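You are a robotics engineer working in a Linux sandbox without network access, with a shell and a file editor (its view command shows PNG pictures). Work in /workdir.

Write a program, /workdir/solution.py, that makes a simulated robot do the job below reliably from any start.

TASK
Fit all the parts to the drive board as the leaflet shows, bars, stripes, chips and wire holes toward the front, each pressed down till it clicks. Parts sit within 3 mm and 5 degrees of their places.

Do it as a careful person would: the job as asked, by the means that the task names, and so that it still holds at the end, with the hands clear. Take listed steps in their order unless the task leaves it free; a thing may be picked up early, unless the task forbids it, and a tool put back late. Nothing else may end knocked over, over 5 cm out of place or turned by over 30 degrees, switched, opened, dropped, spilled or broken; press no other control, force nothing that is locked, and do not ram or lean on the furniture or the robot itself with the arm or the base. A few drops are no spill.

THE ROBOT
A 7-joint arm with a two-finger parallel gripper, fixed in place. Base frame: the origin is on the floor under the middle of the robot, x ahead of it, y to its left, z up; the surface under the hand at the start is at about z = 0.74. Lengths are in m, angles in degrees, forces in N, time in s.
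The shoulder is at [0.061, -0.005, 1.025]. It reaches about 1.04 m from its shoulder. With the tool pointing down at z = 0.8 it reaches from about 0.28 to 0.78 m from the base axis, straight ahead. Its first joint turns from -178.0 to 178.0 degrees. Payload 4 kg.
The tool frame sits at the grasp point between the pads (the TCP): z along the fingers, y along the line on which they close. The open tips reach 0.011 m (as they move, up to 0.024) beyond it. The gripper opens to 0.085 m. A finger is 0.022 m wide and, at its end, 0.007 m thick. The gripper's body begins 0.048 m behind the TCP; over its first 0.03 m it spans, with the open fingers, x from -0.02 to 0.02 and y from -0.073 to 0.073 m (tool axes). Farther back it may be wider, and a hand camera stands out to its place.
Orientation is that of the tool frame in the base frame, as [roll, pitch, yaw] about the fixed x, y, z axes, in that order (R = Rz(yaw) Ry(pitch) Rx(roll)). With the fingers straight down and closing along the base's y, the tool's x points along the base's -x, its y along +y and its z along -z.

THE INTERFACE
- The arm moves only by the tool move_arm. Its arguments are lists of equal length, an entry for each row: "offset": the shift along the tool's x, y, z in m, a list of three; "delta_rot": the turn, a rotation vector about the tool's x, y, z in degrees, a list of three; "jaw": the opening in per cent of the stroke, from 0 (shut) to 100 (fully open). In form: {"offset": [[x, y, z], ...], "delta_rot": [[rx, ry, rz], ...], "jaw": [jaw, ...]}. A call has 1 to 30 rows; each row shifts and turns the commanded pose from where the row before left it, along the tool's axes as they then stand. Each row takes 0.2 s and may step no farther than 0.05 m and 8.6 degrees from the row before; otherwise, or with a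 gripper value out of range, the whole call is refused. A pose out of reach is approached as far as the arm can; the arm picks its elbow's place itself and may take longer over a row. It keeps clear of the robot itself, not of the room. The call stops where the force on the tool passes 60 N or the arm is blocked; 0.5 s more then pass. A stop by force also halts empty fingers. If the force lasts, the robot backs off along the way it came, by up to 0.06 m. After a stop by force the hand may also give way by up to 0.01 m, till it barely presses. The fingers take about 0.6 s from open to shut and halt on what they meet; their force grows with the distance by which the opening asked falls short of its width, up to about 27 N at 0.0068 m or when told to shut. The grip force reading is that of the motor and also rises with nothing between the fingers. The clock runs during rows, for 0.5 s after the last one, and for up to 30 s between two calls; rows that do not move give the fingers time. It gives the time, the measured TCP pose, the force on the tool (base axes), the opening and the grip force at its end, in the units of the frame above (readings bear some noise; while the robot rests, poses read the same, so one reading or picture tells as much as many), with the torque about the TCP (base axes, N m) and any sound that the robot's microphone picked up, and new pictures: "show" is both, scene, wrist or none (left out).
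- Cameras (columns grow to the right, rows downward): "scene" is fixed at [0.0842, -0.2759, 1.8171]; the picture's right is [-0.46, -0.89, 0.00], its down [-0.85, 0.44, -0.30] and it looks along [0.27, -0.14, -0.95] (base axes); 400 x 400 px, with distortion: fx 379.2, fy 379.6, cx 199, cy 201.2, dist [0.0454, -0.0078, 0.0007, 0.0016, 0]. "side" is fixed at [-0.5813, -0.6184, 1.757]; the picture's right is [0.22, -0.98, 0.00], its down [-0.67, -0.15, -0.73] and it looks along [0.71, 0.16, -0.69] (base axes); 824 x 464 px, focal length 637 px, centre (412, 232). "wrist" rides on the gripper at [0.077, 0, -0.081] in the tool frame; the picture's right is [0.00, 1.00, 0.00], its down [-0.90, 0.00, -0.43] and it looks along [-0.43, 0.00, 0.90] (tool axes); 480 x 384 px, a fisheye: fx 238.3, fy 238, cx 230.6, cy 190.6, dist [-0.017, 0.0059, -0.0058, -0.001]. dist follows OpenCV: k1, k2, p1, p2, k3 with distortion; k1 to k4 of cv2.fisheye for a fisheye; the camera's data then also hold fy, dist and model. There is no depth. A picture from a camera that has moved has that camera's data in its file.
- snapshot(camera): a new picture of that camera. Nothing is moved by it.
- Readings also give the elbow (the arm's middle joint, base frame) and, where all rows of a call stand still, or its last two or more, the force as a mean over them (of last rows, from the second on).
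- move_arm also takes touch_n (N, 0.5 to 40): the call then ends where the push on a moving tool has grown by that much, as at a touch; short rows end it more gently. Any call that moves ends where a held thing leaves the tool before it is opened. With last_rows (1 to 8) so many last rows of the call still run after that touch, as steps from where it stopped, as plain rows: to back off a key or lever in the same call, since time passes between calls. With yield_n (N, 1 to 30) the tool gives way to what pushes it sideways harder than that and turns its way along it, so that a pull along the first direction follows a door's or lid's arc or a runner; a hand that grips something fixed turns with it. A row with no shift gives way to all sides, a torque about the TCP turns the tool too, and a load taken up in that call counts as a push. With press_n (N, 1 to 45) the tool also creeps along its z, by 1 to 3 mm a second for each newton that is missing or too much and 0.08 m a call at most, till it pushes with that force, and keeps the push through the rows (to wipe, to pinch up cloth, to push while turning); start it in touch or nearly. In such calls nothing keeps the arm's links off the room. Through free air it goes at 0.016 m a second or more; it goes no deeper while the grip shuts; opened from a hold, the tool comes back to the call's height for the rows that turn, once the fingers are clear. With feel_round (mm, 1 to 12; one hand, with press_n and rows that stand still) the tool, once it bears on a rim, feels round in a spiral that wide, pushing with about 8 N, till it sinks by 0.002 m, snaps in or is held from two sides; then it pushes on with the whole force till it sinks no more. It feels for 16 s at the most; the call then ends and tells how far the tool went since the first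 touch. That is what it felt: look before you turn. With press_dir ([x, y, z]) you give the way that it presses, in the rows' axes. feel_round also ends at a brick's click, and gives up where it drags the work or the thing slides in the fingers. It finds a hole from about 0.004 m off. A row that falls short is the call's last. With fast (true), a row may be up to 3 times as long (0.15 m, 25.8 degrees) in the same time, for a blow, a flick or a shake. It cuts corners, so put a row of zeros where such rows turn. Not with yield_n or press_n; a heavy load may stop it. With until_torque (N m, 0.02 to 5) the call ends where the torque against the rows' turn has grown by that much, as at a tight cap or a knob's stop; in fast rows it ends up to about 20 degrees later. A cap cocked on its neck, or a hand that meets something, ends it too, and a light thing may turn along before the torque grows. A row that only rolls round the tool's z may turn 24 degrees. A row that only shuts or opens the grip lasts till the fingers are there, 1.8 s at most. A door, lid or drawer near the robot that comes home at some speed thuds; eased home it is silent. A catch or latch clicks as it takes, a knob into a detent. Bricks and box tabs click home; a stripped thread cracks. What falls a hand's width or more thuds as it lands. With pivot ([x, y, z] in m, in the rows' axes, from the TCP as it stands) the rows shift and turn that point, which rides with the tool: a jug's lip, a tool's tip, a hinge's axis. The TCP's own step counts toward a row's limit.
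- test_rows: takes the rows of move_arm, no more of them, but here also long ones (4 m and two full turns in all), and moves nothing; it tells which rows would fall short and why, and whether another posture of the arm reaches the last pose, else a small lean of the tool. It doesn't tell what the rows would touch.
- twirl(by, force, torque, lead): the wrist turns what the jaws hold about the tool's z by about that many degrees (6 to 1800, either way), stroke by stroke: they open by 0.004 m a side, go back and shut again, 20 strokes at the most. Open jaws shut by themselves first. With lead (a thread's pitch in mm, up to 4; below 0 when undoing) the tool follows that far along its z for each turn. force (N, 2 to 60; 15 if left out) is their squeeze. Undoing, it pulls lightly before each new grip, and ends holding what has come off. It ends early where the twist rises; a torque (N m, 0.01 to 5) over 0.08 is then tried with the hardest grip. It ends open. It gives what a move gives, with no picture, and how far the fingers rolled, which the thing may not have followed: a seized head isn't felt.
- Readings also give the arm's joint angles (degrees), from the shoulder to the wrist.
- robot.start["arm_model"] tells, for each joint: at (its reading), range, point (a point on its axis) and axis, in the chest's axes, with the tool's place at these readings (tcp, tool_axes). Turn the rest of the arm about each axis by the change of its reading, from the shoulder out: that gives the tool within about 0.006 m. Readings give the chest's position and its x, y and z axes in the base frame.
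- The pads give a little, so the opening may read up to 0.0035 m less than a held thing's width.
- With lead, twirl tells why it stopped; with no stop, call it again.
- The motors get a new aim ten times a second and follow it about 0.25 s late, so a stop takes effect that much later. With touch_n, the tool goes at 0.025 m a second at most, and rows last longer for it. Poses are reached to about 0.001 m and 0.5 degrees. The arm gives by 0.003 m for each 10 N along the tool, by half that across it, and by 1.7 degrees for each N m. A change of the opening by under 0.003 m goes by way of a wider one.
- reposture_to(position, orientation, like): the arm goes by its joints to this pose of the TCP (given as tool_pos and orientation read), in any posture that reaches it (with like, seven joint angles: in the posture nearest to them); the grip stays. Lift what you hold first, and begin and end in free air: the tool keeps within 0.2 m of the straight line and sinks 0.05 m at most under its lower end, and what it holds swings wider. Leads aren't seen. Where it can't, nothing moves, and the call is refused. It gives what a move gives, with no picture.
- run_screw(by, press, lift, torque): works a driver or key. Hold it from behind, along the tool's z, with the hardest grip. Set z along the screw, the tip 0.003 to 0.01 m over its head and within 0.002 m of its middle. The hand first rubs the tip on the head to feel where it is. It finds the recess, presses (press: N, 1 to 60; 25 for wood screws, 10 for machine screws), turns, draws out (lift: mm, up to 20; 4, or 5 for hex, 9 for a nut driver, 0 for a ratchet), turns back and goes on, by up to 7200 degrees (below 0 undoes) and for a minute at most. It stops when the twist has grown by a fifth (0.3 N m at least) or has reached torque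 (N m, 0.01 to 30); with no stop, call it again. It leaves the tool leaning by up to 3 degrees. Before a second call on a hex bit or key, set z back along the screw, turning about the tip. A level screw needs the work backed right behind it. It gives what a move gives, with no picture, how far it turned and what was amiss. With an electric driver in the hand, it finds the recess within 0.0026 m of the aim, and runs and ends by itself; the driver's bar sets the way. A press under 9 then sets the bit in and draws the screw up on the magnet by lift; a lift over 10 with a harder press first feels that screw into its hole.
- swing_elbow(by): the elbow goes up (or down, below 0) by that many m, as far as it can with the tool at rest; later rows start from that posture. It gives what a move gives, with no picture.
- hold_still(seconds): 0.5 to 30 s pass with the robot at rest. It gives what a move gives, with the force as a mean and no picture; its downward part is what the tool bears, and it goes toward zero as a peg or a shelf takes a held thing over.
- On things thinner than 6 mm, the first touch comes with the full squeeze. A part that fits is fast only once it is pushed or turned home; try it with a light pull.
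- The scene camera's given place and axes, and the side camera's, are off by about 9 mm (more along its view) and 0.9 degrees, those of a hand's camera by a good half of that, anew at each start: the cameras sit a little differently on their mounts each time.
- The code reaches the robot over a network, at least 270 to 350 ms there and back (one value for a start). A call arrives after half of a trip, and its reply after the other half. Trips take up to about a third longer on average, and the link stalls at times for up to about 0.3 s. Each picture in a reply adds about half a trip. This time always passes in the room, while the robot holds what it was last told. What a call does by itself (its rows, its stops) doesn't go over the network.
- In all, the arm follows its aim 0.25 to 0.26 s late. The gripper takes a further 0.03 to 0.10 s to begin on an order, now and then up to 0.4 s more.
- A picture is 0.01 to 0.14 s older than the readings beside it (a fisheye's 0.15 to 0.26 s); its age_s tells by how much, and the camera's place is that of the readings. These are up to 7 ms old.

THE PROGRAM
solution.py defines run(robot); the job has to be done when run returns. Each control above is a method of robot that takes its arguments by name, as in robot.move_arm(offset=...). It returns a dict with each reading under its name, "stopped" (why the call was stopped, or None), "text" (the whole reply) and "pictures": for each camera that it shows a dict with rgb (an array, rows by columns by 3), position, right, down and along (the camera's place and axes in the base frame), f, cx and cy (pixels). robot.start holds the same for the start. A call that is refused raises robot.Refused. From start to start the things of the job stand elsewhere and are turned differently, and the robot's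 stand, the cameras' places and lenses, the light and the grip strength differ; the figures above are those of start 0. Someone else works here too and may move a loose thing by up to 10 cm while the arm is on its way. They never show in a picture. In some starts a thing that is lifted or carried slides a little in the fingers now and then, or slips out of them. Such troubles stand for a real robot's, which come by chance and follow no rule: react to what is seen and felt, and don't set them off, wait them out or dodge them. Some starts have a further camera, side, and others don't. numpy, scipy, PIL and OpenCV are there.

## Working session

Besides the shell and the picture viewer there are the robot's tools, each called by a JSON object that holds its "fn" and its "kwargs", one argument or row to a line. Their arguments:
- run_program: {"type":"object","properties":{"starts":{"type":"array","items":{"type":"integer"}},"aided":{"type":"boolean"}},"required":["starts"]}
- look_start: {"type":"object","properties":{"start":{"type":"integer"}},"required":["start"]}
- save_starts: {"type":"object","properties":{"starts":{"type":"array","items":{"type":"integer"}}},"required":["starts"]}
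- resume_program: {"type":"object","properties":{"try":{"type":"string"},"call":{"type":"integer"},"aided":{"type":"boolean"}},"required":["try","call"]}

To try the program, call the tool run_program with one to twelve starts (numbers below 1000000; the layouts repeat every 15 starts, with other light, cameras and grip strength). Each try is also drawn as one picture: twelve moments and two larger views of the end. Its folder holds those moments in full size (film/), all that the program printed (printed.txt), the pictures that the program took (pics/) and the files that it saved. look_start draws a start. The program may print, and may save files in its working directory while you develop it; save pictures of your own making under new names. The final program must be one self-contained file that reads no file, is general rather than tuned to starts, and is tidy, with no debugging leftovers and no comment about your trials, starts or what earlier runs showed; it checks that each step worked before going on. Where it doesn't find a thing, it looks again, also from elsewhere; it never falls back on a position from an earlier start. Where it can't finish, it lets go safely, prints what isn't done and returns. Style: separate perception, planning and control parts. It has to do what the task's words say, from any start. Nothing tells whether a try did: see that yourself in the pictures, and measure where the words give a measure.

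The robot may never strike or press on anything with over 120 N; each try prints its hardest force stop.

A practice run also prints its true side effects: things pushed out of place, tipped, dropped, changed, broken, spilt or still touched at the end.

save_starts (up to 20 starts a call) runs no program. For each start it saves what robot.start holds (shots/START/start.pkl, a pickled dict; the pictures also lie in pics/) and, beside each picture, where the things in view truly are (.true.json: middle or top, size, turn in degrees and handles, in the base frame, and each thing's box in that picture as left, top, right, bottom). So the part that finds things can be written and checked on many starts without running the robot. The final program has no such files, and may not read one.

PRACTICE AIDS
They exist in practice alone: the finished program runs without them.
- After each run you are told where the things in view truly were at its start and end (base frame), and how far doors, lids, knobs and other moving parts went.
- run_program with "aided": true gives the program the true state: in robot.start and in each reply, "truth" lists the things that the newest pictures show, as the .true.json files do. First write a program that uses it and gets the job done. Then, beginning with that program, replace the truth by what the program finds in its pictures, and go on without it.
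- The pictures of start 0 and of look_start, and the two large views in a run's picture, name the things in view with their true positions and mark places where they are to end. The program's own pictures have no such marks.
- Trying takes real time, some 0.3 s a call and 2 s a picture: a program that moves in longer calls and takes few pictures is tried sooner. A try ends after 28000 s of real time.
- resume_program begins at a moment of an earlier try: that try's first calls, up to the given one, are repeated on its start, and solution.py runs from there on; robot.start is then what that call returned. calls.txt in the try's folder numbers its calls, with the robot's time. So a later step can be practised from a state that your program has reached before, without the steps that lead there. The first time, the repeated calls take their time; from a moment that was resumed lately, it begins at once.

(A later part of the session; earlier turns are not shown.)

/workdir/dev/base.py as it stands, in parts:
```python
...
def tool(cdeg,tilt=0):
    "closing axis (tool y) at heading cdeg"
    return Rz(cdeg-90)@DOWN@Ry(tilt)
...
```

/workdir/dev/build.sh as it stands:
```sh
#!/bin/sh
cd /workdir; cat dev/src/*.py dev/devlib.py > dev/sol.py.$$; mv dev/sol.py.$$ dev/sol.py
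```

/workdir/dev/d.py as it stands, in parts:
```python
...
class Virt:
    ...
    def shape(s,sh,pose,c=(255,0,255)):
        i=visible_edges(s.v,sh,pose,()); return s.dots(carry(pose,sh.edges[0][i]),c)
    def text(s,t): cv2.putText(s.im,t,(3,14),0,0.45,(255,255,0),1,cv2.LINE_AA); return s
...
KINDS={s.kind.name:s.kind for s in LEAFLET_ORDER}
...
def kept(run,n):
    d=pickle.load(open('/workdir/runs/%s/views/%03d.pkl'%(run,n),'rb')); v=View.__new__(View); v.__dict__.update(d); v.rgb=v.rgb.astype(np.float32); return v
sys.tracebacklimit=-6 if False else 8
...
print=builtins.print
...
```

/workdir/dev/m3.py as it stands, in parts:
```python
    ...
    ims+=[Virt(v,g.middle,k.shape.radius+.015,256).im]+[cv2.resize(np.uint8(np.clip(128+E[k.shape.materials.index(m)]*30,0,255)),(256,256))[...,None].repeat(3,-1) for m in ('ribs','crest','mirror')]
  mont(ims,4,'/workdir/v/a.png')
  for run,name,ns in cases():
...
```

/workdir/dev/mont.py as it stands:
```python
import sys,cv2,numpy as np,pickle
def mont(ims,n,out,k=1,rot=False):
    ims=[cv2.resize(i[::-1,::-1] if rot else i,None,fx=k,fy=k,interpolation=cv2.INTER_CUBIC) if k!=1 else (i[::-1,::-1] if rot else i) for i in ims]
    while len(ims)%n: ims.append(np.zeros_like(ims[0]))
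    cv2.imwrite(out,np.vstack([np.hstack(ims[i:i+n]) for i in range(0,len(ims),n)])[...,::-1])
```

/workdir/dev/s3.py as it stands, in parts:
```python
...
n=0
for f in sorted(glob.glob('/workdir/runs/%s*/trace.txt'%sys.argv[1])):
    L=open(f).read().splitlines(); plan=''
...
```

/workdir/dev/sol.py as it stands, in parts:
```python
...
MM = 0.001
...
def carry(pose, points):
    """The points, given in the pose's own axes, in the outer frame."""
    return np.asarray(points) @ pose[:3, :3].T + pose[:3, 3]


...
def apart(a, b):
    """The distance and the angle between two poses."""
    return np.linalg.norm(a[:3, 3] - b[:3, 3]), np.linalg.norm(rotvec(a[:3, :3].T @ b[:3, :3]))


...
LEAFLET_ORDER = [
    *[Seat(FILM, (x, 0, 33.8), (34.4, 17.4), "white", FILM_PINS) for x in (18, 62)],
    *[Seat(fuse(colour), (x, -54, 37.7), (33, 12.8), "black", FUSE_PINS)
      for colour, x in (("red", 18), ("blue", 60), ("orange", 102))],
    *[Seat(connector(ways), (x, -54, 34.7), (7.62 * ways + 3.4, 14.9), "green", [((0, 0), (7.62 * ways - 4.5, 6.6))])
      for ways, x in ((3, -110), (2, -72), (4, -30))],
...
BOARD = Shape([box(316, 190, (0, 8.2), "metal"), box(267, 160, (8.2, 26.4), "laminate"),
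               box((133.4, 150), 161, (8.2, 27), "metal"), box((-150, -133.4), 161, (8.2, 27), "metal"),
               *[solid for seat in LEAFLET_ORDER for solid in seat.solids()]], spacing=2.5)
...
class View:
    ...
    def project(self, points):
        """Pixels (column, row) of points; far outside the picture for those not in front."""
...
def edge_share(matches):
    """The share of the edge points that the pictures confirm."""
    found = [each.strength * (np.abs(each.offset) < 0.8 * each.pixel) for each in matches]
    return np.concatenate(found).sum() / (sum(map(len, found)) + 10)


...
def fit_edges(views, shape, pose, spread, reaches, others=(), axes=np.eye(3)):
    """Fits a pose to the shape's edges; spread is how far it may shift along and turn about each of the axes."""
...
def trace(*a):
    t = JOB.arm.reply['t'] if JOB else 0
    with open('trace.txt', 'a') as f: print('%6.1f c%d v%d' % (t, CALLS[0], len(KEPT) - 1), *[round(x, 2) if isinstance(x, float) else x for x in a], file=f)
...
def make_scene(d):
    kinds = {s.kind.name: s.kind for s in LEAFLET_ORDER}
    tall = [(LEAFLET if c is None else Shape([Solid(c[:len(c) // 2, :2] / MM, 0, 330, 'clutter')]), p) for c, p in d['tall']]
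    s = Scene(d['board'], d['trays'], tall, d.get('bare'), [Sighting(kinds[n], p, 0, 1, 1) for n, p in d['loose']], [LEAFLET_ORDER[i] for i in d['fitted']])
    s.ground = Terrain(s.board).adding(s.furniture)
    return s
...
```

```bash
cd /workdir/dev && cat > f1.py <<'EOF'
from d import *
ims=[]
for f in sorted(glob.glob('/workdir/runs/%s*/trace.txt'%sys.argv[1])):
    run=f.split('/')[3]; n=len(os.listdir('/workdir/runs/%s/views'%run)); V=[kept(run,i) for i in (n-2,n-1)]; sc=make_scene(V[-1].scene); out=[]
    for seat in LEAFLET_ORDER[-4:]:
        things=[(BOARD,sc.board)]+[(s.kind.shape,sc.board@s.pose) for s in LEAFLET_ORDER if s is not seat]; pose=sc.board@seat.pose
        q,fo=fit_edges(V,seat.kind.shape,pose,(0.002,)*3+(0.1,)*3,(3.5,2.5,2,1.5),things); m=seat.kind.shape.middle
        out.append('%s %s %.0f° %.2f'%(seat.kind.name[:5],((carry(q,m)-carry(pose,m))@sc.board[:3,:3]/MM).round(1),apart(q,pose)[1],edge_share(fo)))
    print(run[9:],' | '.join(out))
    for v,x in ((V[0],-0.102),(V[1],0.026),(V[1],0.102)):
        ims.append(Virt(v,carry(sc.board,(x,0.05,0.06)),0.042,210).text(run[9:]).im)
mont(ims,6,'/workdir/v/a.png')
EOF
OMP_NUM_THREADS=1 python3 f1.py 022_ 2>&1 | tail -30 | cut -c1-200
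```

```text
102 heat  [0.7 0.1 0.6] 1° 0.70 | round [ 0.3 -0.   1.8] 1° 0.71 | round [ 0.1 -0.1  1.3] 0° 0.63 | trans [-0.3  0.6  1.4] 2° 0.68
115 heat  [0.  0.2 0.9] 1° 0.66 | round [0.1 0.1 1.3] 0° 0.79 | round [ 0.2 -0.   1.5] 1° 0.75 | trans [-0.4  0.5  1.3] 0° 0.81
30 heat  [0.3 0.2 0.6] 1° 0.63 | round [0.  0.1 1. ] 1° 0.67 | round [-0.   0.1  1. ] 2° 0.68 | trans [-0.9 -0.1  1.8] 2° 0.80
31 heat  [-0.2 -0.1  1. ] 1° 0.68 | round [-0.2 -0.2  1.6] 1° 0.69 | round [-0.1 -0.3  1.4] 1° 0.68 | trans [-0.3  0.1  2.2] 2° 0.78
33 heat  [0.  0.2 0.9] 1° 0.74 | round [-0.   0.2  1.6] 1° 0.72 | round [0.1 0.  1.5] 2° 0.76 | trans [-0.1 -0.3  2.2] 2° 0.83
36 heat  [0.1 0.2 1.1] 1° 0.62 | round [0.4 0.3 1.2] 1° 0.71 | round [ 0.5 -0.1  1.2] 1° 0.70 | trans [-0.4  0.   1.6] 2° 0.82
38 heat  [-0.2  0.3  0.5] 1° 0.72 | round [ 0.  -0.   1.6] 2° 0.72 | round [-0.5 -0.1  2. ] 1° 0.73 | trans [-0.5  0.3  2. ] 1° 0.85
39 heat  [-0.3 -0.1  0.9] 1° 0.69 | round [-0.3 -0.3  1.8] 1° 0.74 | round [-0.3 -1.   2.7] 2° 0.74 | trans [-0.   0.4  1.1] 1° 0.81
41 heat  [0.9 1.1 0.6] 1° 0.50 | round [1.  0.1 1.4] 1° 0.56 | round [1.3 0.1 1.6] 1° 0.66 | trans [0.1 0.5 1.5] 1° 0.77
43 heat  [0.3 0.2 0.4] 1° 0.74 | round [ 0.2 -0.1  1.8] 1° 0.72 | round [ 0.4 -0.1  2.1] 1° 0.70 | trans [-0.2  0.5  0.3] 0° 0.85
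```

View /workdir/v/a.png

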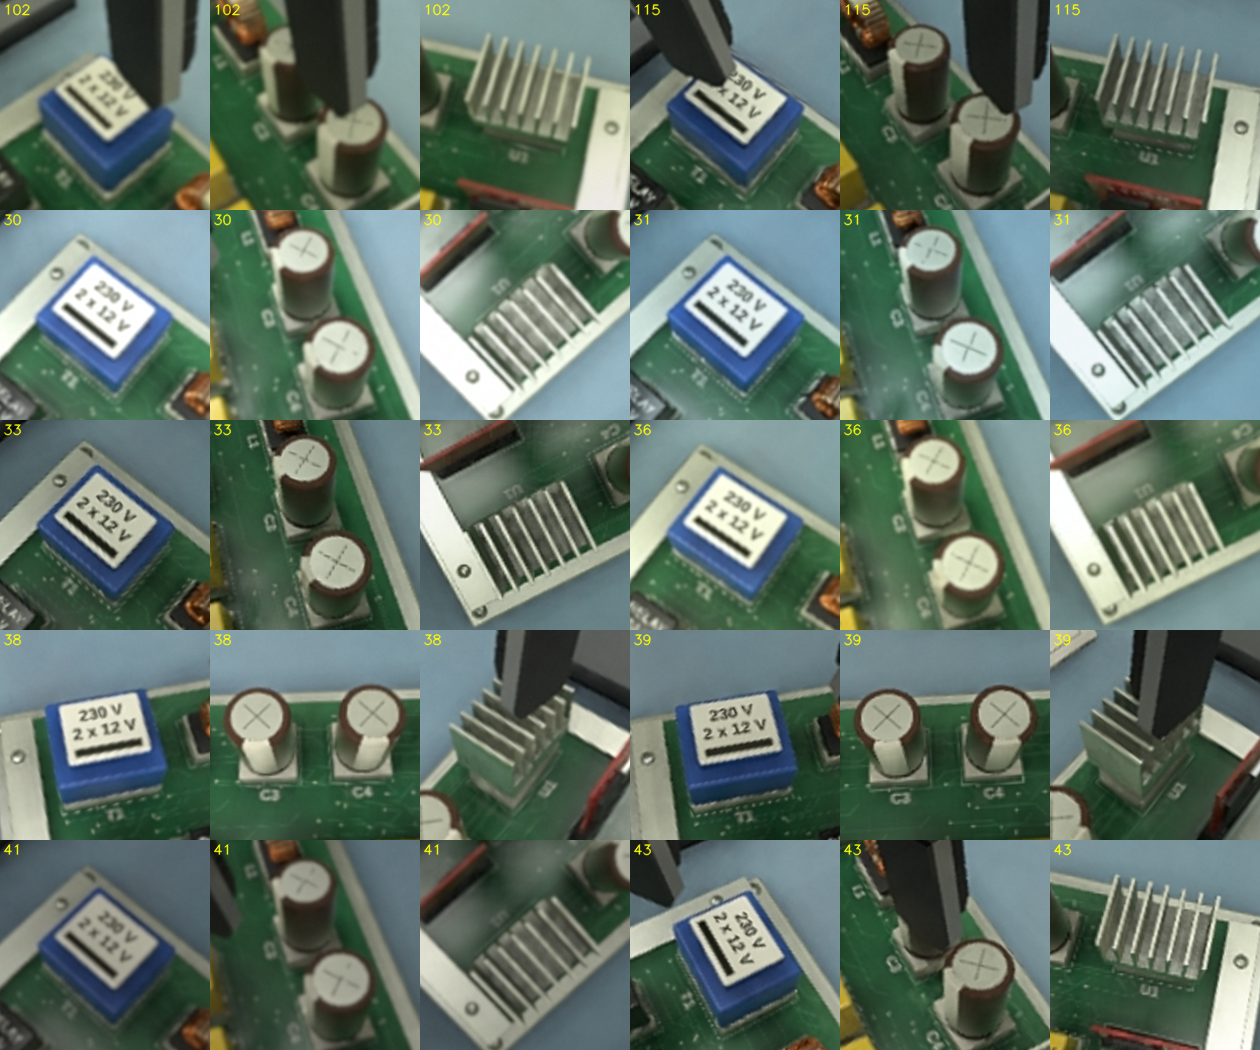

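```bash
cd /workdir; t() { awk -v a=$2 -v b=$3 '$1>=a && $1<=b' runs/022_start$1/trace.txt | cut -c1-175; echo; }; t 33 490 760; t 33 960 1045; t 30 860 960
```

```text
 493.1 c269 v41 left [ 0.3 -0.7  0.3] True
 494.1 c270 v42 confirm at [ 60. -55.  43.] tilt 2 col 0.23 edge 0.77 top 1872 front inf moved [-1.   1.   0.2][ 1.8  1.2 -0.7]
 494.1 c270 v42 ===== 4 orange fuse cpu 96 rss 245
 501.8 c275 v43 see orange fuse 1 at [189.  41.   4.] tilt 90 flat col 0.70 edge 0.66 top 1579 front inf moved [-0.2  1.8 -0.1][-0.   0.   0.7]
 510.0 c279 v44 see orange fuse 2 at [190.  41.   4.] tilt 90 flat col 0.73 edge 0.76 top 3242 front inf moved [-0.1 -0.3  0.1][ 0.  -0.  -0.4]
 510.0 c279 v44 plan orange fuse rough w28 lean 15>15 gaps 2.0 6.0 cost 20.0 
 520.5 c284 v45 see orange fuse 3 at [189.  41.   4.] tilt 90 flat col 0.73 edge 0.77 top 5245 front inf moved [0.1 0.1 0. ][-0.  0.  0.]
 527.5 c288 v45 grasp True [-0.3 -1.  -0.7][-0.1 -0.   0.1] [ 1.4 -0.3  0.3]
 530.1 c290 v45 closed 0.3 28.0 [ 0.2  0.2 -0.3] 27.2
 533.5 c292 v45 >> Setback: the fingers missed the orange fuse.
 539.9 c297 v46 see orange fuse 1 at [191.  41.   4.] tilt 90 flat col 0.63 edge 0.67 top 1631 front inf moved [-1.1 -1.3 -0.1][ 0.  -0.   4.9]
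 548.0 c301 v47 see orange fuse 2 at [192.  43.   4.] tilt 90 flat col 0.73 edge 0.75 top 3400 front inf moved [ 0.5 -1.7  0. ][-0.   0.  -0.4]
 560.9 c305 v48 see round capacitor 1 at [175.  83.  24.] tilt 0 flat col 0.66 edge 0.65 top 7339 front 618 moved [-0.4  1.2 -0.3][-0.   0.   1.1]
 572.6 c310 v49 see round capacitor 2 at [175.  83.  24.] tilt 0 flat col 0.65 edge 0.70 top 14292 front 3479 moved [0.2 0.2 0.3][ 0.  -0.  -0.3]
 572.6 c310 v49 plan round capacitor y w24 lean -0>0 gaps 6.0 6.0 cost 0.7 
 583.9 c315 v50 see round capacitor 3 at [175.  83.  24.] tilt 0 flat col 0.55 edge 0.70 top 18021 front 3842 moved [-0.2  0.1  0. ][-0.   0.  -0.3]
 592.2 c319 v50 grasp False [-0.2  0.3  0.3][0.1 0.5 0.2] [-0.3  0.  -0.1]
 593.8 c320 v50 closed 24.6 24.0 [-0.3  0.1  0.1] 36.2
 596.7 c322 v50 lifted 24.6 [-0.1 -0.1 -0.1] []
 605.8 c327 v51 held 0.44 [-0.8  1.3 -0. ][-3.5 -0.6 -4.3]
 612.0 c330 v51 put True [0.1 0.  0.3] [0.9 0.3 0.2]
 626.1 c338 v52 see orange fuse 1 at [192.  43.   4.] tilt 90 flat col 0.80 edge 0.81 top 3030 front inf moved [0.1 0.1 0. ][ 0.  -0.  -0.1]
 631.7 c342 v53 see orange fuse 2 at [192.  43.   4.] tilt 90 flat col 0.79 edge 0.84 top 4645 front inf moved [0.1 0.  0.1][-0.   0.   0.2]
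 631.7 c342 v53 plan orange fuse rough w22 lean 0>0 gaps 6.0 6.0 cost 12.7 
 640.7 c347 v54 see orange fuse 3 at [192.  43.   4.] tilt 90 flat col 0.79 edge 0.84 top 6506 front inf moved [-0.1  0.   0. ][ 0.  -0.  -0.1]
 647.3 c351 v54 grasp False [-0.   0.3  0.2][0.1 0.  0.2] [-0.6  0.4  0.4]
 649.1 c352 v54 closed 0.0 22.0 [ 0.  -0.2  3.4] 27.1
 652.5 c354 v54 >> Setback: the fingers missed the orange fuse.
 658.9 c359 v55 see orange fuse 1 at [191.  33.   4.] tilt 90 flat col 0.79 edge 0.81 top 2896 front inf moved [-6.3  8.  -0.1][-0.   0.   1.8]
 666.8 c363 v56 see orange fuse 2 at [191.  33.   4.] tilt 90 flat col 0.73 edge 0.73 top 4299 front inf moved [0. 0. 0.][-0.   0.  -0.1]
 666.8 c363 v56 plan orange fuse rough w33 lean 0>-0 gaps 6.0 6.0 cost 12.4 
 675.7 c368 v57 see orange fuse 3 at [190.  33.   4.] tilt 90 flat col 0.72 edge 0.77 top 6428 front inf moved [0.2 0.1 0.2][ 0.  -0.   0.3]
 682.2 c372 v57 grasp False [-0.2 -0.2 -0.6][-0.1 -0.2  0. ] [-0.5 -0.7  0. ]
 683.9 c373 v57 closed 23.3 33.0 [ 0.2 -0.1  1.9] 35.6
 687.0 c375 v57 lifted 23.3 [ 0.  -0.2  0.1] []
 698.9 c382 v57 put True [ 0.8 -0.4  0.4] [-0.2  0.1  0.1]
 709.3 c390 v58 see orange fuse 1 at [ 416. -231.    4.] tilt 90 flat col 0.69 edge 0.79 top 2461 front inf moved [ 6.8  2.6 -0.8][ 0.1  0.2 -0.6]
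 720.7 c395 v59 see orange fuse 2 at [ 416. -231.    4.] tilt 90 flat col 0.63 edge 0.76 top 4385 front inf moved [-0.1  0.   0.1][-0.   0.   0.2]
 720.7 c395 v59 plan orange fuse x w28 lean -45>45 gaps 6.0 2.5 cost 5.7 FINAL
 730.9 c400 v60 see orange fuse 3 at [ 416. -231.    4.] tilt 88 col 0.63 edge 0.81 top 5269 front inf moved [-0.1  0.   0.2][-1.   1.7 -0.3]
 737.1 c404 v60 grasp False [0.4 0.2 0.4][ 0.1 -0.3 -0.1] [0.  0.8 0.3]
 738.7 c405 v60 closed 28.9 28.0 [-0.3 -0.   0. ] 36.1
 741.5 c407 v60 lifted 28.9 [0.2 0.2 0.2] []
 750.3 c412 v61 held 0.62 [ 1.4  0.6 -0. ][ 0.   0.1 -0. ]
 750.3 c412 v61 board seen [ 0.2  0.9 -0. ][ 0.  -0.1  0.1]
 755.2 c415 v61 down True [-0.4 -0.4  8.7][0.2 0.  0.1] [-1.4 -0.1 -0.8] False
 759.4 c416 v61 sound heard: snap
 759.4 c416 v61 pressed 3: it sank and bears again, or is h [-1.8  1.2 -0.4] [-2.7  1.1  8.6] True ['the tool went since the first touch: [-0.0014, 0.0013, -0.0072]', 'heard: 
 759.4 c416 v61 press [ 402.3 -348.5  798.2] [-2.7  1.1  8.6] True

 961.8 c522 v80 see 4-way connector 2 at [-255.  218.   12.] tilt 0 flat col 0.75 edge 0.77 top 1561 front 0 moved [ 0.1 -0.1 -0. ][  -0.    -0.  -179.8]
 975.0 c527 v81 see 4-way connector 3 at [-255.  218.   12.] tilt 0 flat col 0.74 edge 0.76 top 2400 front 191 moved [ 0.  -0.1  0.1][ 0.  -0.  -0.1]
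 979.5 c531 v82 see 4-way connector 4 at [-255.  218.   12.] tilt 0 flat col 0.73 edge 0.75 top 3267 front 378 moved [ 0.  -0.   0.1][-0.   0.  -0.2]
 979.5 c531 v82 plan 4-way connector rough w34 lean 45>45 gaps 6.0 6.0 cost 8.8 
 993.6 c536 v83 see 4-way connector 5 at [-255.  218.   12.] tilt 0 flat col 0.71 edge 0.77 top 3432 front 374 moved [-0.  -0.1 -0. ][ 0. -0.  0.]
1000.5 c540 v83 grasp False [-0.4 -0.2  1.1][0.1 0.1 0.2] [1.3 0.2 0.2]
1002.3 c541 v83 closed 34.9 34.0 [ 0.1 -0.   0. ] 35.9
1005.2 c543 v83 lifted 34.9 [ 0.2  0.1 -0.1] []
1019.3 c548 v83 lost None [ 0.1 -0.5  0.8] 15.8
1041.9 c562 v86 parts 12 of 12 sought ['4-way connector']
1041.9 c562 v86 >> Setback: the 4-way connector slipped out of the fingers.

 862.9 c478 v68 confirm at [-72. -54.  40.] tilt 1 col 0.27 edge 0.67 top 1455 front 416 moved [0.6 0.1 1.4][-0.2 -0.6 -1.1]
 862.9 c478 v68 ===== 7 4-way connector cpu 117 rss 240
 869.2 c482 v69 see 4-way connector 1 at [ 11. -91.  20.] tilt 0 flat col 0.56 edge 0.68 top 1190 front 154 moved [ 0.7 -0.3 -0.2][-0.   0.   0.9]
 881.2 c487 v70 see 4-way connector 2 at [ 11. -91.  20.] tilt 0 flat col 0.58 edge 0.63 top 2788 front 343 moved [0.1 0.3 0.2][ 0.  -0.  -0.6]
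 881.2 c487 v70 plan 4-way connector y w15 lean -0>0 gaps 4.0 6.0 cost 1.5 FINAL
 889.5 c492 v71 see 4-way connector 3 at [ 11. -91.  20.] tilt 0 flat col 0.63 edge 0.66 top 3914 front 369 moved [-0.   0.1  0. ][-0.   0.  -0.5]
 896.4 c496 v71 grasp False [ 0.5  1.3 -1. ][ 0.   0.2 -0.1] [-0.4 -0.7 -0.5]
 898.0 c497 v71 closed 0.2 15.0 [ 0.3 -0.2  4. ] 31.4
 901.7 c499 v71 >> Setback: the fingers missed the 4-way connector.
 907.6 c504 v72 see 4-way connector 1 at [ 11. -87.  20.] tilt 0 flat col 0.65 edge 0.68 top 380 front 0 moved [ 2.7 -2.9 -0.2][-0.   0.  -1.4]
 919.2 c509 v73 see 4-way connector 2 at [ 11. -89.  21.] tilt 9 col 0.45 edge 0.79 top 1924 front 464 moved [-1.5  1.1  0.7][6.2 7.  1.4]
 919.2 c509 v73 plan 4-way connector x w32 lean -9>-0 gaps 6.0 2.5 cost 2.6 FINAL
 929.9 c514 v74 see 4-way connector 3 at [ 11. -89.  21.] tilt 9 col 0.52 edge 0.78 top 1835 front 489 moved [-0.   0.1  0.2][-0.4 -0.4 -0. ]
 936.5 c518 v74 grasp False [ 0.5 -0.7 -0.7][-0.1 -0.   0.2] [ 0.7 -0.1  0.8]
 938.1 c519 v74 closed 32.3 32.0 [ 0.1 -0.   0.4] 38.9
 940.9 c521 v74 lifted 32.3 [-0.1  0.1  0. ] []
 947.0 c526 v75 held 0.63 [-0.1 -0.8  0.2][-0.  -0.4 -0. ]
 947.0 c526 v75 board seen [ 0.4 -0.2  0.7][-0.2 -0.   0.1]
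 951.7 c529 v75 down True [ 0.1 -0.   6.6][0.1 0.1 0.1] [ 0.4 -0.2 -0.5] False
 955.8 c530 v75 sound heard: snap
 955.8 c530 v75 pressed 3: it sank and bears again, or is h [-0.4  0.8  0.2] [-1.7  1.6  8.5] True ['the tool went since the first touch: [-0.0007, 0.0009, -0.0053]', 'heard: 
 955.8 c530 v75 press [ 399.8 -371.   805.1] [-1.7  1.6  8.5] True
```

```bash
cd /workdir; cat dev/src/70_grasps.py
```

```text
# =============================================================================
# Planning: grasps and regrasps
# =============================================================================

PAD_HALF = 11 * MM
STEEPEST_LEAN = 62
ROOM = [(6 * MM, 3, 0.0), (4 * MM, 2, 0.4), (2.5 * MM, 2, 0.9), (2 * MM, 1, 2.0)]  # gap, margin (mm), cost
REGRASP_COST, PINCH_COST = 3.0, 3.0


@functools.lru_cache(256)
def hand_points(opening):
    """Points on the fingers, on the rest of the gripper, and on the camera and the wrist."""
    solids = hand_shape(opening).solids
    slim = [solids[index] for index in (0, 1, 2, 7)]
    fingers, gripper = Shape(slim, spacing=4), Shape([solid for solid in solids if solid not in slim], spacing=14)
    return [np.float32(np.vstack(points)) for points in (
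        (fingers.corners, fingers.edges[0]), (gripper.corners, gripper.edges[0]), (WRIST.corners, WRIST.edges[0]))]


def contact(points, areas, pads):
    """For pads (side, depth) that close along -y: where each meets the points; the patch's area, middle and radius."""
    outside = np.maximum(np.abs(points[:, 0] - pads[:, :1]) - PAD_HALF, points[:, 2] - pads[:, 1:])
    level = np.where(outside < 1.5 * MM, points[:, 1], -1).max(1)
    under = (outside < -0.7 * MM) & (points[:, 2] - pads[:, 1:] > -0.035) & (points[:, 1] > level[:, None] - 0.4 * MM)
    weights = under * areas
    area = weights.sum(1) + 1e-12
    middle = weights @ points[:, ::2] / area[:, None]
    spread = weights @ np.sum(points[:, ::2] ** 2, 1) / area - np.sum(middle ** 2, 1)
    return level, area, middle, np.sqrt(np.maximum(spread, 1e-12))


@functools.lru_cache
def skin(shape):
    """Close points on the shape's faces, with their normals and areas."""
    return shape.surface(1.1 * MM)[:3]


class Grasps:
    """Ways of holding a kind of part: tool poses in its frame, with widths and weaknesses.

    Each comes with its lever: how strongly a push along the pins would twist the part in
    the fingers. Rough grasps may pinch edges and pins; they only serve to shift a part.
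    """

    PADS = np.array(list(itertools.product(range(-16, 17, 4), np.arange(-12, 16, 1.5)))) * MM

    def __init__(self, kind, directions, rough=False):
        self.kind, self.rough = kind, rough
        rows = [row for closing, approach in directions
                for row in self.along(np.stack([np.cross(closing, approach), closing, approach], 1))]
        self.poses, self.widths, self.weaknesses, self.levers = map(np.array, zip(*rows))
        self.families = np.unique(self.poses[:, :3, :3].round(3) + 0.0, axis=0, return_inverse=True)[1].ravel()

    def along(self, axes):
        """The useful grasps with the tool's axes as given, and with the tool turned half round."""
        points, normals, areas = skin(self.kind.shape)
        points, facing, sides = (points - self.kind.hub) @ axes, normals @ axes[:, 1], []
        for side in (1, -1):
            near = side * facing > 0.3
            bearing = areas * (self.rough | (side * facing > 0.98))
            sides.append(contact(points[near] * (1, side, 1), bearing[near], self.PADS))
        level, area, middle, radius = map(np.array, zip(*sides))
        skew, off_centre = np.linalg.norm([middle[0] - middle[1], middle.mean(0)], axis=-1)
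        if self.rough:
            radius = radius.max(0) + MM
            weakness = 3 * MM / radius + 3 * MM ** 2 / area.min(0) + (skew / (radius + 0.2 * level.sum(0))) ** 2
            weakness += 0.2 * (off_centre / radius) ** 2
        else:
            radius = radius.min(0)
            weakness = 4 * MM / radius + 25 * MM ** 2 / area.min(0) + (skew ** 2 + 0.1 * off_centre ** 2) / radius ** 2
        weakness += np.abs(self.PADS[:, 0]) / 0.06
        deepest = np.where(weakness < 7, weakness, np.inf).reshape(9, -1)
        better = deepest < np.minimum.accumulate(np.c_[np.full(9, np.inf), deepest[:, :-1]], 1) - 0.05
        rows = []
        for index in np.flatnonzero(better):
            (side, depth), width = self.PADS[index], level[:, index].sum()
            origin = self.kind.hub + axes @ (side, level[0, index] - width / 2, depth - finger_reach(width))
            centre = self.kind.hub + axes[:, ::2] @ middle[:, index].mean(0)
            lever = abs(centre @ np.cross(axes[:, 1], Z)) / radius[index]
            rows += [(frame(axes * flip, origin), round(width, 3), weakness[index], lever) for flip in (1, (-1, -1, 1))]
        return rows


@functools.lru_cache
def firm_grasps(kind):
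    """Grasps across two flat faces."""
    axes = turns(Z, np.arange(0, 180, 15)) @ X if kind is CAN else (X, Y)
    return Grasps(kind, [(closing, approach) for closing in axes for approach in turns(closing, np.arange(0, 360, 7.5)) @ Z])


def rough_grasps(part):
    """Level pinches from all sides of the part as it lies."""
    back = part.pose[:3, :3].T
    return Grasps(part.kind, [(back @ closing, back @ approach) for closing in turns(Z, np.arange(0, 180, 7.5)) @ X
                              for approach in turns(closing, np.arange(-60, 61, 15)) @ -Z], rough=True)


def fingers_fit(terrain, tools, width, gap, margin):
    """Whether the fingers have room to come along the tool's axis with a gap to the part, and to close."""
    closed, opened = hand_points(width)[0], hand_points(round(width + 2 * gap, 3))[0]
    fits = np.ones(len(tools), bool)
    for points in (closed[:16], closed, opened, opened - 0.012 * Z):
        fits[fits] = terrain.lowest(tools[fits], points, margin) > 0.9 * MM
    return fits


def room_costs(terrain, tools, width):
    """What the lack of room round the hand costs at each tool pose (infinity: none), and the gap to open by."""
    costs, gaps = np.full(len(tools), np.inf), np.zeros(len(tools))
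    _, gripper, wrist = hand_points(round(width + 2 * ROOM[0][0], 3))
    index = np.arange(len(tools))
    for gap, margin, cost in ROOM:
        fits = fingers_fit(terrain, tools[index], width, gap, margin)
        clear = index[fits]
        clear = clear[terrain.lowest(tools[clear], wrist, 14) > 8 * MM]
        clear = clear[terrain.lowest(tools[clear], gripper, 6) > 5 * MM]
        costs[clear], gaps[clear] = cost, gap
        index = index[~fits]
    return costs, gaps


def grasp_costs(grasps, pose, terrain, kinematics):
    """What each grasp costs with the part at the pose (infinity: impossible), and the gap to open by."""
    costs, gaps = np.full(len(grasps.poses), np.inf), np.zeros(len(grasps.poses))
    _, skew, down = (pose[2, :3] @ grasps.poses[:, :3, :3]).T
    lean = np.degrees(np.arccos(np.clip(-down, -1, 1)))
    index = np.flatnonzero((lean < STEEPEST_LEAN) & (np.abs(skew) < 0.8))
    _, first, family = np.unique(grasps.families[index], return_index=True, return_inverse=True)
    strain = np.full(len(costs), np.inf)
    tools = pose @ grasps.poses[index[first]]
    strain[index] = np.maximum(kinematics.strains(tools), kinematics.strains(frame(None, 0.06 * Z) @ tools))[family]
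    for width in np.unique(grasps.widths[index]):
        index = np.flatnonzero(np.isfinite(strain) & (grasps.widths == width))
        costs[index], gaps[index] = room_costs(terrain, pose @ grasps.poses[index], width)
    return costs + 0.6 * strain + 0.7 * (lean / 60) ** 2 + 3 * skew ** 2, gaps


@dataclass
class Transfer:
    """One move of a part: the grasp (the tool in the part's frame), where it goes, and the gaps at both ends."""
    part: Sighting
    grasp: np.ndarray
    width: float
    rough: bool
    goal: np.ndarray
    final: bool
    pick_gap: float
    drop_gap: float
    cost: float


def seat_poses(scene, seat):
    pose = scene.board @ seat.pose
    return [pose, pose @ HALF_TURN] if seat.kind.symmetric else [pose]


def seat_error(scene, seat, pose):
    """How far a part's underside is beside and above its seat, and by how much the part is turned."""
    error = min((inverse(goal) @ pose for goal in seat_poses(scene, seat)), key=lambda each: -np.trace(each))
    return np.hypot(*error[:2, 3]), error[2, 3], apart(error, np.eye(4))[1]


def stands_in(scene, seat, pose):
    """Whether a part is the right way round and has its pins in the socket."""
    aside, above, angle = seat_error(scene, seat, pose)
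    return aside < 3 * MM and -3 * MM < above < 0.8 * seat.kind.pin_length and angle < 20


def seat_covered(terrain, seat):
    """Whether something lies where the part's body is to go."""
    footprint = plane_grid(*(seat.kind.shape.high[:2] - MM), 2 * MM)
    return terrain.clearance(carry(terrain.board @ seat.pose, footprint)).min() < -5 * MM


def pressing_pose(scene, kinematics, top):
    """The easiest pose of the tool with the tips of the shut fingers on a point."""
    tools = np.array([frame(pointing_down(around), top + finger_reach(0) * Z) for around in range(0, 360, 15)])
    room = scene.terrain().lowest(frame(None, 8 * MM * Z) @ tools, np.vstack(hand_points(0)), 3)
    return tools[np.argmin(np.minimum(kinematics.strains(tools), 50) - np.minimum(room, 5 * MM) / MM)]


def upright_grasp(part, kinematics):
    """The transfer, to nowhere, that takes a standing part from above with the finger tips on the ground."""
    body = part.kind.solids[0].corners
    width, ground = np.ptp(body[:, 1]), carry(part.pose, body)[:, 2].min()
    tools = [frame(pointing_down(heading(part.pose[:3, 0]) + around), (*part.middle[:2], ground + finger_reach(width)))
             for around in (0, 180)]
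    grasp = inverse(part.pose) @ tools[kinematics.strains(tools).argmin()]
    return Transfer(part, grasp, width, False, part.pose, False, 4 * MM, 4 * MM, 0)


def rocked(tool, width, angle):
    """The tool tipped sideways over the outer edge of a finger tip."""
    edge = carry(tool, (0, np.sign(angle) * (width / 2 + 7.5 * MM), finger_reach(width)))
    return nudged(tool, np.r_[0, 0, 0, np.radians(angle) * tool[:3, 0]], edge)


def free_spot(scene, terrain, kinematics):
    """A place on the bare bench with room round it and within easy reach."""
    grid = carry(scene.board, plane_grid(*MAP_HALF, MAP_CELL))
    room = ndimage.distance_transform_edt(terrain.clearance(grid, 3) > -MM) * MAP_CELL
    room = np.minimum(room, ndimage.distance_transform_edt(scene.bare) * MAP_CELL + 0.06)
    merit = np.minimum(room, 0.11) - 0.25 * np.abs(np.linalg.norm((grid - kinematics.shoulder)[..., :2], axis=-1) - 0.47)
    return grid[np.unravel_index(np.where(scene.bare, merit, -np.inf).argmax(), merit.shape)]


def perches(part, scene, terrain, kinematics, turned_over):
    """Poses in which the part can be put down to take it anew: as it lies, or also on its other sides."""
    kind = part.kind
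    spot = free_spot(scene, terrain, kinematics)
    rotations = [part.pose[:3, :3]]
    if turned_over:
        rotations += [aligning(up, Z) for up, tipping in kind.rests if (tipping > 10 or up @ X > 0.99) and up @ Z > -0.5]
    poses = [settled(kind, frame(rotation, spot - rotation @ kind.hub), terrain) for rotation in rotations]
    poses = [pose for number, pose in enumerate(poses) if not number or pose[2, :3] @ poses[0][2, :3] < 0.999]
    if kind is CAN and turned_over:
        pockets = [carry(scene.trays[side], np.array([x, y, TRAY_TOP]) * MM) for side in scene.trays
                   for x, y, *size in TRAY_POCKETS[side] if 16 < min(size) and max(size) < 20]
        ring = 0.018 * turns(Z, np.arange(0, 360, 30)) @ X
        poses += [frame(None, pocket) for pocket in pockets if terrain.clearance(pocket + ring, 4).min() > -MM]
    return [nudged(pose, np.radians([0, 0, 0, 0, 0, yaw]), carry(pose, kind.hub))
            for pose in poses for yaw in range(0, 360, 30)]


class Planner:
    """Finds the first move of the cheapest way to bring a part to its seat."""

    def __init__(self, scene, kinematics, part, seat, failed=()):
        self.scene, self.kinematics, self.part, self.failed = scene, kinematics, part, failed
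        self.terrain = scene.terrain(without=[part])
        self.grasps = firm_grasps(part.kind)
        self.seats = seat_poses(scene, seat)
        costs, self.seat_gaps = self.table(self.grasps, self.seats)
        lean = np.arccos(np.clip(-self.grasps.poses[:, 2, 2], -1, 1))
        self.seat_costs = costs + 0.5 * self.grasps.levers ** 2 + lean ** 2 + (np.inf if seat_covered(self.terrain, seat) else 0)

    def table(self, grasps, poses):
        """The costs and the gaps, with a row for each pose of the part and a column for each grasp."""
        return np.stack([np.float32(grasp_costs(grasps, pose, self.terrain, self.kinematics)) for pose in poses], 1)

    def cheapest(self, grasps, goals, costs, gaps, final):
        picks, pick_gaps = grasp_costs(grasps, self.part.pose, self.terrain, self.kinematics)
        for tool in self.failed:
            picks += 2 * (np.einsum("nij,ij->n", (self.part.pose @ grasps.poses)[:, :3, :3], tool[:3, :3]) > 2.9)
        totals = picks + grasps.weaknesses + costs
        goal, index = np.unravel_index(totals.argmin(), totals.shape)
        return Transfer(self.part, grasps.poses[index], grasps.widths[index], grasps.rough, goals[goal], final,
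                        pick_gaps[index], gaps[goal, index], totals[goal, index])

    def direct(self):
        return self.cheapest(self.grasps, self.seats, self.seat_costs, self.seat_gaps, True)

    def by_perch(self):
        goals = perches(self.part, self.scene, self.terrain, self.kinematics, turned_over=True)
        places, gaps = self.table(self.grasps, goals)
        ahead = self.seat_costs.min(0)
        for _ in range(3):
            self.onward = REGRASP_COST + (places + self.grasps.weaknesses + ahead).min(1, keepdims=True)
            ahead = np.minimum(ahead, (places + self.onward).min(0))
        return self.cheapest(self.grasps, goals, places + self.onward, gaps, False)

    def by_pinch(self):
        grasps = rough_grasps(self.part)
        goals = perches(self.part, self.scene, self.terrain, self.kinematics, turned_over=False)
        places, gaps = self.table(grasps, goals)
        return self.cheapest(grasps, goals, places + self.onward[:len(goals)] + PINCH_COST, gaps, False)

    def aside(self):
        """The best transfer to the free spot, wherever the part is to go later."""
        self.onward = np.zeros((12, 1))
        goals = perches(self.part, self.scene, self.terrain, self.kinematics, turned_over=False)
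        transfer = self.cheapest(self.grasps, goals, *self.table(self.grasps, goals), False)
        return transfer if transfer.cost < PINCH_COST + 4 else min(transfer, self.by_pinch(), key=lambda each: each.cost)

    def best(self):
        """The best transfer; its cost is infinite if there is none."""
        transfer = self.direct()
        if transfer.cost > REGRASP_COST + 3:
            transfer = min(transfer, self.by_perch(), key=lambda each: each.cost)
            if transfer.cost > self.onward.min() + PINCH_COST + 2:
                transfer = min(transfer, self.by_pinch(), key=lambda each: each.cost)
        return transfer


def obstacle(scene, kinematics, part, seat):
    """The loose part that is best moved to get at this part or at its seat, or None."""
    places = np.array([part.middle, (scene.board @ seat.pose)[:3, 3]])
    others = {other: np.linalg.norm(places - other.middle, axis=1).min() for other in scene.loose if other is not part}
    movable = [other for other in sorted(others, key=others.get)[:4]
               if others[other] < 0.13 and np.isfinite(Planner(scene, kinematics, other, seat).aside().cost)]
    for other in movable:
        without = dataclasses.replace(scene, loose=[each for each in scene.loose if each is not other])
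        if np.isfinite(Planner(without, kinematics, part, seat).best().cost):
            return other
    return movable[0] if movable else None


def way_down(scene, kinematics, part, grip, width):
    """The transfer that puts a held part on the free spot with the least trouble."""
    terrain = scene.terrain()
    goals = np.array(perches(part, scene, terrain, kinematics, turned_over=True))
    tools = goals @ inverse(grip)
    lack = [np.maximum(MM - terrain.lowest(tools, points, 5), 0) for points in hand_points(round(width, 3))]
    costs = np.minimum(kinematics.strains(tools), 50) + sum(lack) / MM + 3 * (1 + tools[:, 2, 2])
    return Transfer(part, inverse(grip), width, True, goals[costs.argmin()], False, 0, ROOM[0][0], costs.min())
```

```bash
cd /workdir/dev; cat > v4.py <<'EOF'
from d import *
# crops round a part, several runs: args "run:name:views" ...
ims=[]; half=float(sys.argv[1])*MM
for a in sys.argv[2:]:
  run,name,ns=a.split(':')
  for n in eval(ns):
    v=kept(run,n); sc=v.scene
    if sc['load'] and sc['load'][0].startswith(name): k,p=KINDS[sc['load'][0]],v.tool@sc['load'][1]
    else:
        c=[(KINDS[a],b) for a,b in sc['loose'] if a.startswith(name)]
        if c: k,p=min(c,key=lambda e:np.linalg.norm(v.project(e[1][:3,3])-v.centre))
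    ims.append(Virt(v,carry(p,k.shape.middle),half,256).text('%s v%d'%(run[9:],n)).im)
mont(ims,5,'/workdir/v/a.png'); print(len(ims))
EOF
OMP_NUM_THREADS=1 python3 v4.py 45 '022_start33:orange:[44,45,54,55,57]' '022_start30:4-way:[69,70,71,72,73]' '022_start33:4-way:[82,83,84,85,87]' 2>&1 | tail -3; grep -n "^54[2-9] " ../runs/022_start33/replies.txt | cut -c1-420
```

```text
15
542:542 move_arm {'offset': 3, 'delta_rot': 3, 'jaw': 3} t: 1003.7 | tool_pos: [0.8586, -0.295, 0.7749] | orientation: [-179.5, -45.2, -60.3] | force: [0.1, -0.8, -0.1] | wrist_torque: [0.03, -0.02, 0.0] | grip_width: 0.0349 | gripper_force: 36.0 | joint angles: [-1.4, 77.5, 27.1, 38.6, 16.8, 40.2, -69.3]
543:543 move_arm {'offset': 3, 'delta_rot': 3, 'jaw': 3} t: 1005.2 | tool_pos: [0.8587, -0.295, 0.7749] | orientation: [-179.5, -45.2, -60.3] | force: [-0.7, -0.1, 0.3] | mean force: [0.19, 0.09, -0.14] | wrist_torque: [0.01, 0.0, -0.02] | grip_width: 0.0349 | gripper_force: 35.5 | joint angles: [-1.3, 77.5, 27.1, 38.6, 16.8, 40.2, -69.3]
544:544 move_arm {'offset': 3, 'delta_rot': 3, 'jaw': 3} t: 1006.6 | tool_pos: [0.8592, -0.2947, 0.7831] | orientation: [-179.4, -45.2, -60.3] | force: [-0.5, 0.0, 1.2] | wrist_torque: [0.0, 0.05, 0.01] | grip_width: 0.0349 | gripper_force: 35.5 | joint angles: [-1.3, 76.8, 27.0, 38.6, 16.8, 40.7, -68.8]
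545:545 test_rows {'offset': 17, 'delta_rot': 17, 'jaw': 17} every row is in reach
546:546 move_arm {'offset': 30, 'delta_rot': 30, 'jaw': 30} t: 1014.5 | tool_pos: [0.3121, -0.5538, 0.844] | orientation: [-179.5, -41.5, -21.7] | force: [0.2, -0.3, -0.2] | wrist_torque: [0.02, 0.02, 0.01] | grip_width: 0.0158 | gripper_force: 35.8 | joint angles: [-117.2, 64.3, -63.6, 97.0, 45.3, 23.6, 26.0]
547:547 move_arm {'offset': 11, 'delta_rot': 11, 'jaw': 11} t: 1018.3 | tool_pos: [0.0511, -0.4687, 0.7947] | orientation: [-179.8, -45.4, -0.4] | force: [1.3, -0.1, 0.0] | wrist_torque: [0.0, -0.02, 0.0] | grip_width: 0.0158 | gripper_force: 36.4 | joint angles: [-151.2, 86.2, -80.1, 89.3, 41.2, 63.6, 77.0]
548:548 move_arm {'offset': 1, 'delta_rot': 1, 'jaw': 1} t: 1019.3 | tool_pos: [0.0513, -0.4687, 0.7946] | orientation: [-179.8, -45.4, -0.4] | force: [-0.3, 0.0, -0.5] | mean force: [0.0, -0.41, -0.07] | wrist_torque: [0.01, -0.01, 0.01] | grip_width: 0.0158 | gripper_force: 36.1 | joint angles: [-151.2, 86.2, -80.1, 89.3, 41.2, 63.6, 77.0]
549:549 swing_elbow {'by': 0.3} t: 1023.2 | tool_pos: [0.051, -0.469, 0.7951] | orientation: [-179.8, -45.4, 0.1] | force: [0.2, -0.1, -0.1] | wrist_torque: [-0.04, 0.04, -0.04] | grip_width: 0.0158 | gripper_force: 35.6 | joint angles: [-123.8, 55.5, -12.9, 90.1, -34.3, 61.5, 138.5] | out of reach, approached as far as the arm can: row 1
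```

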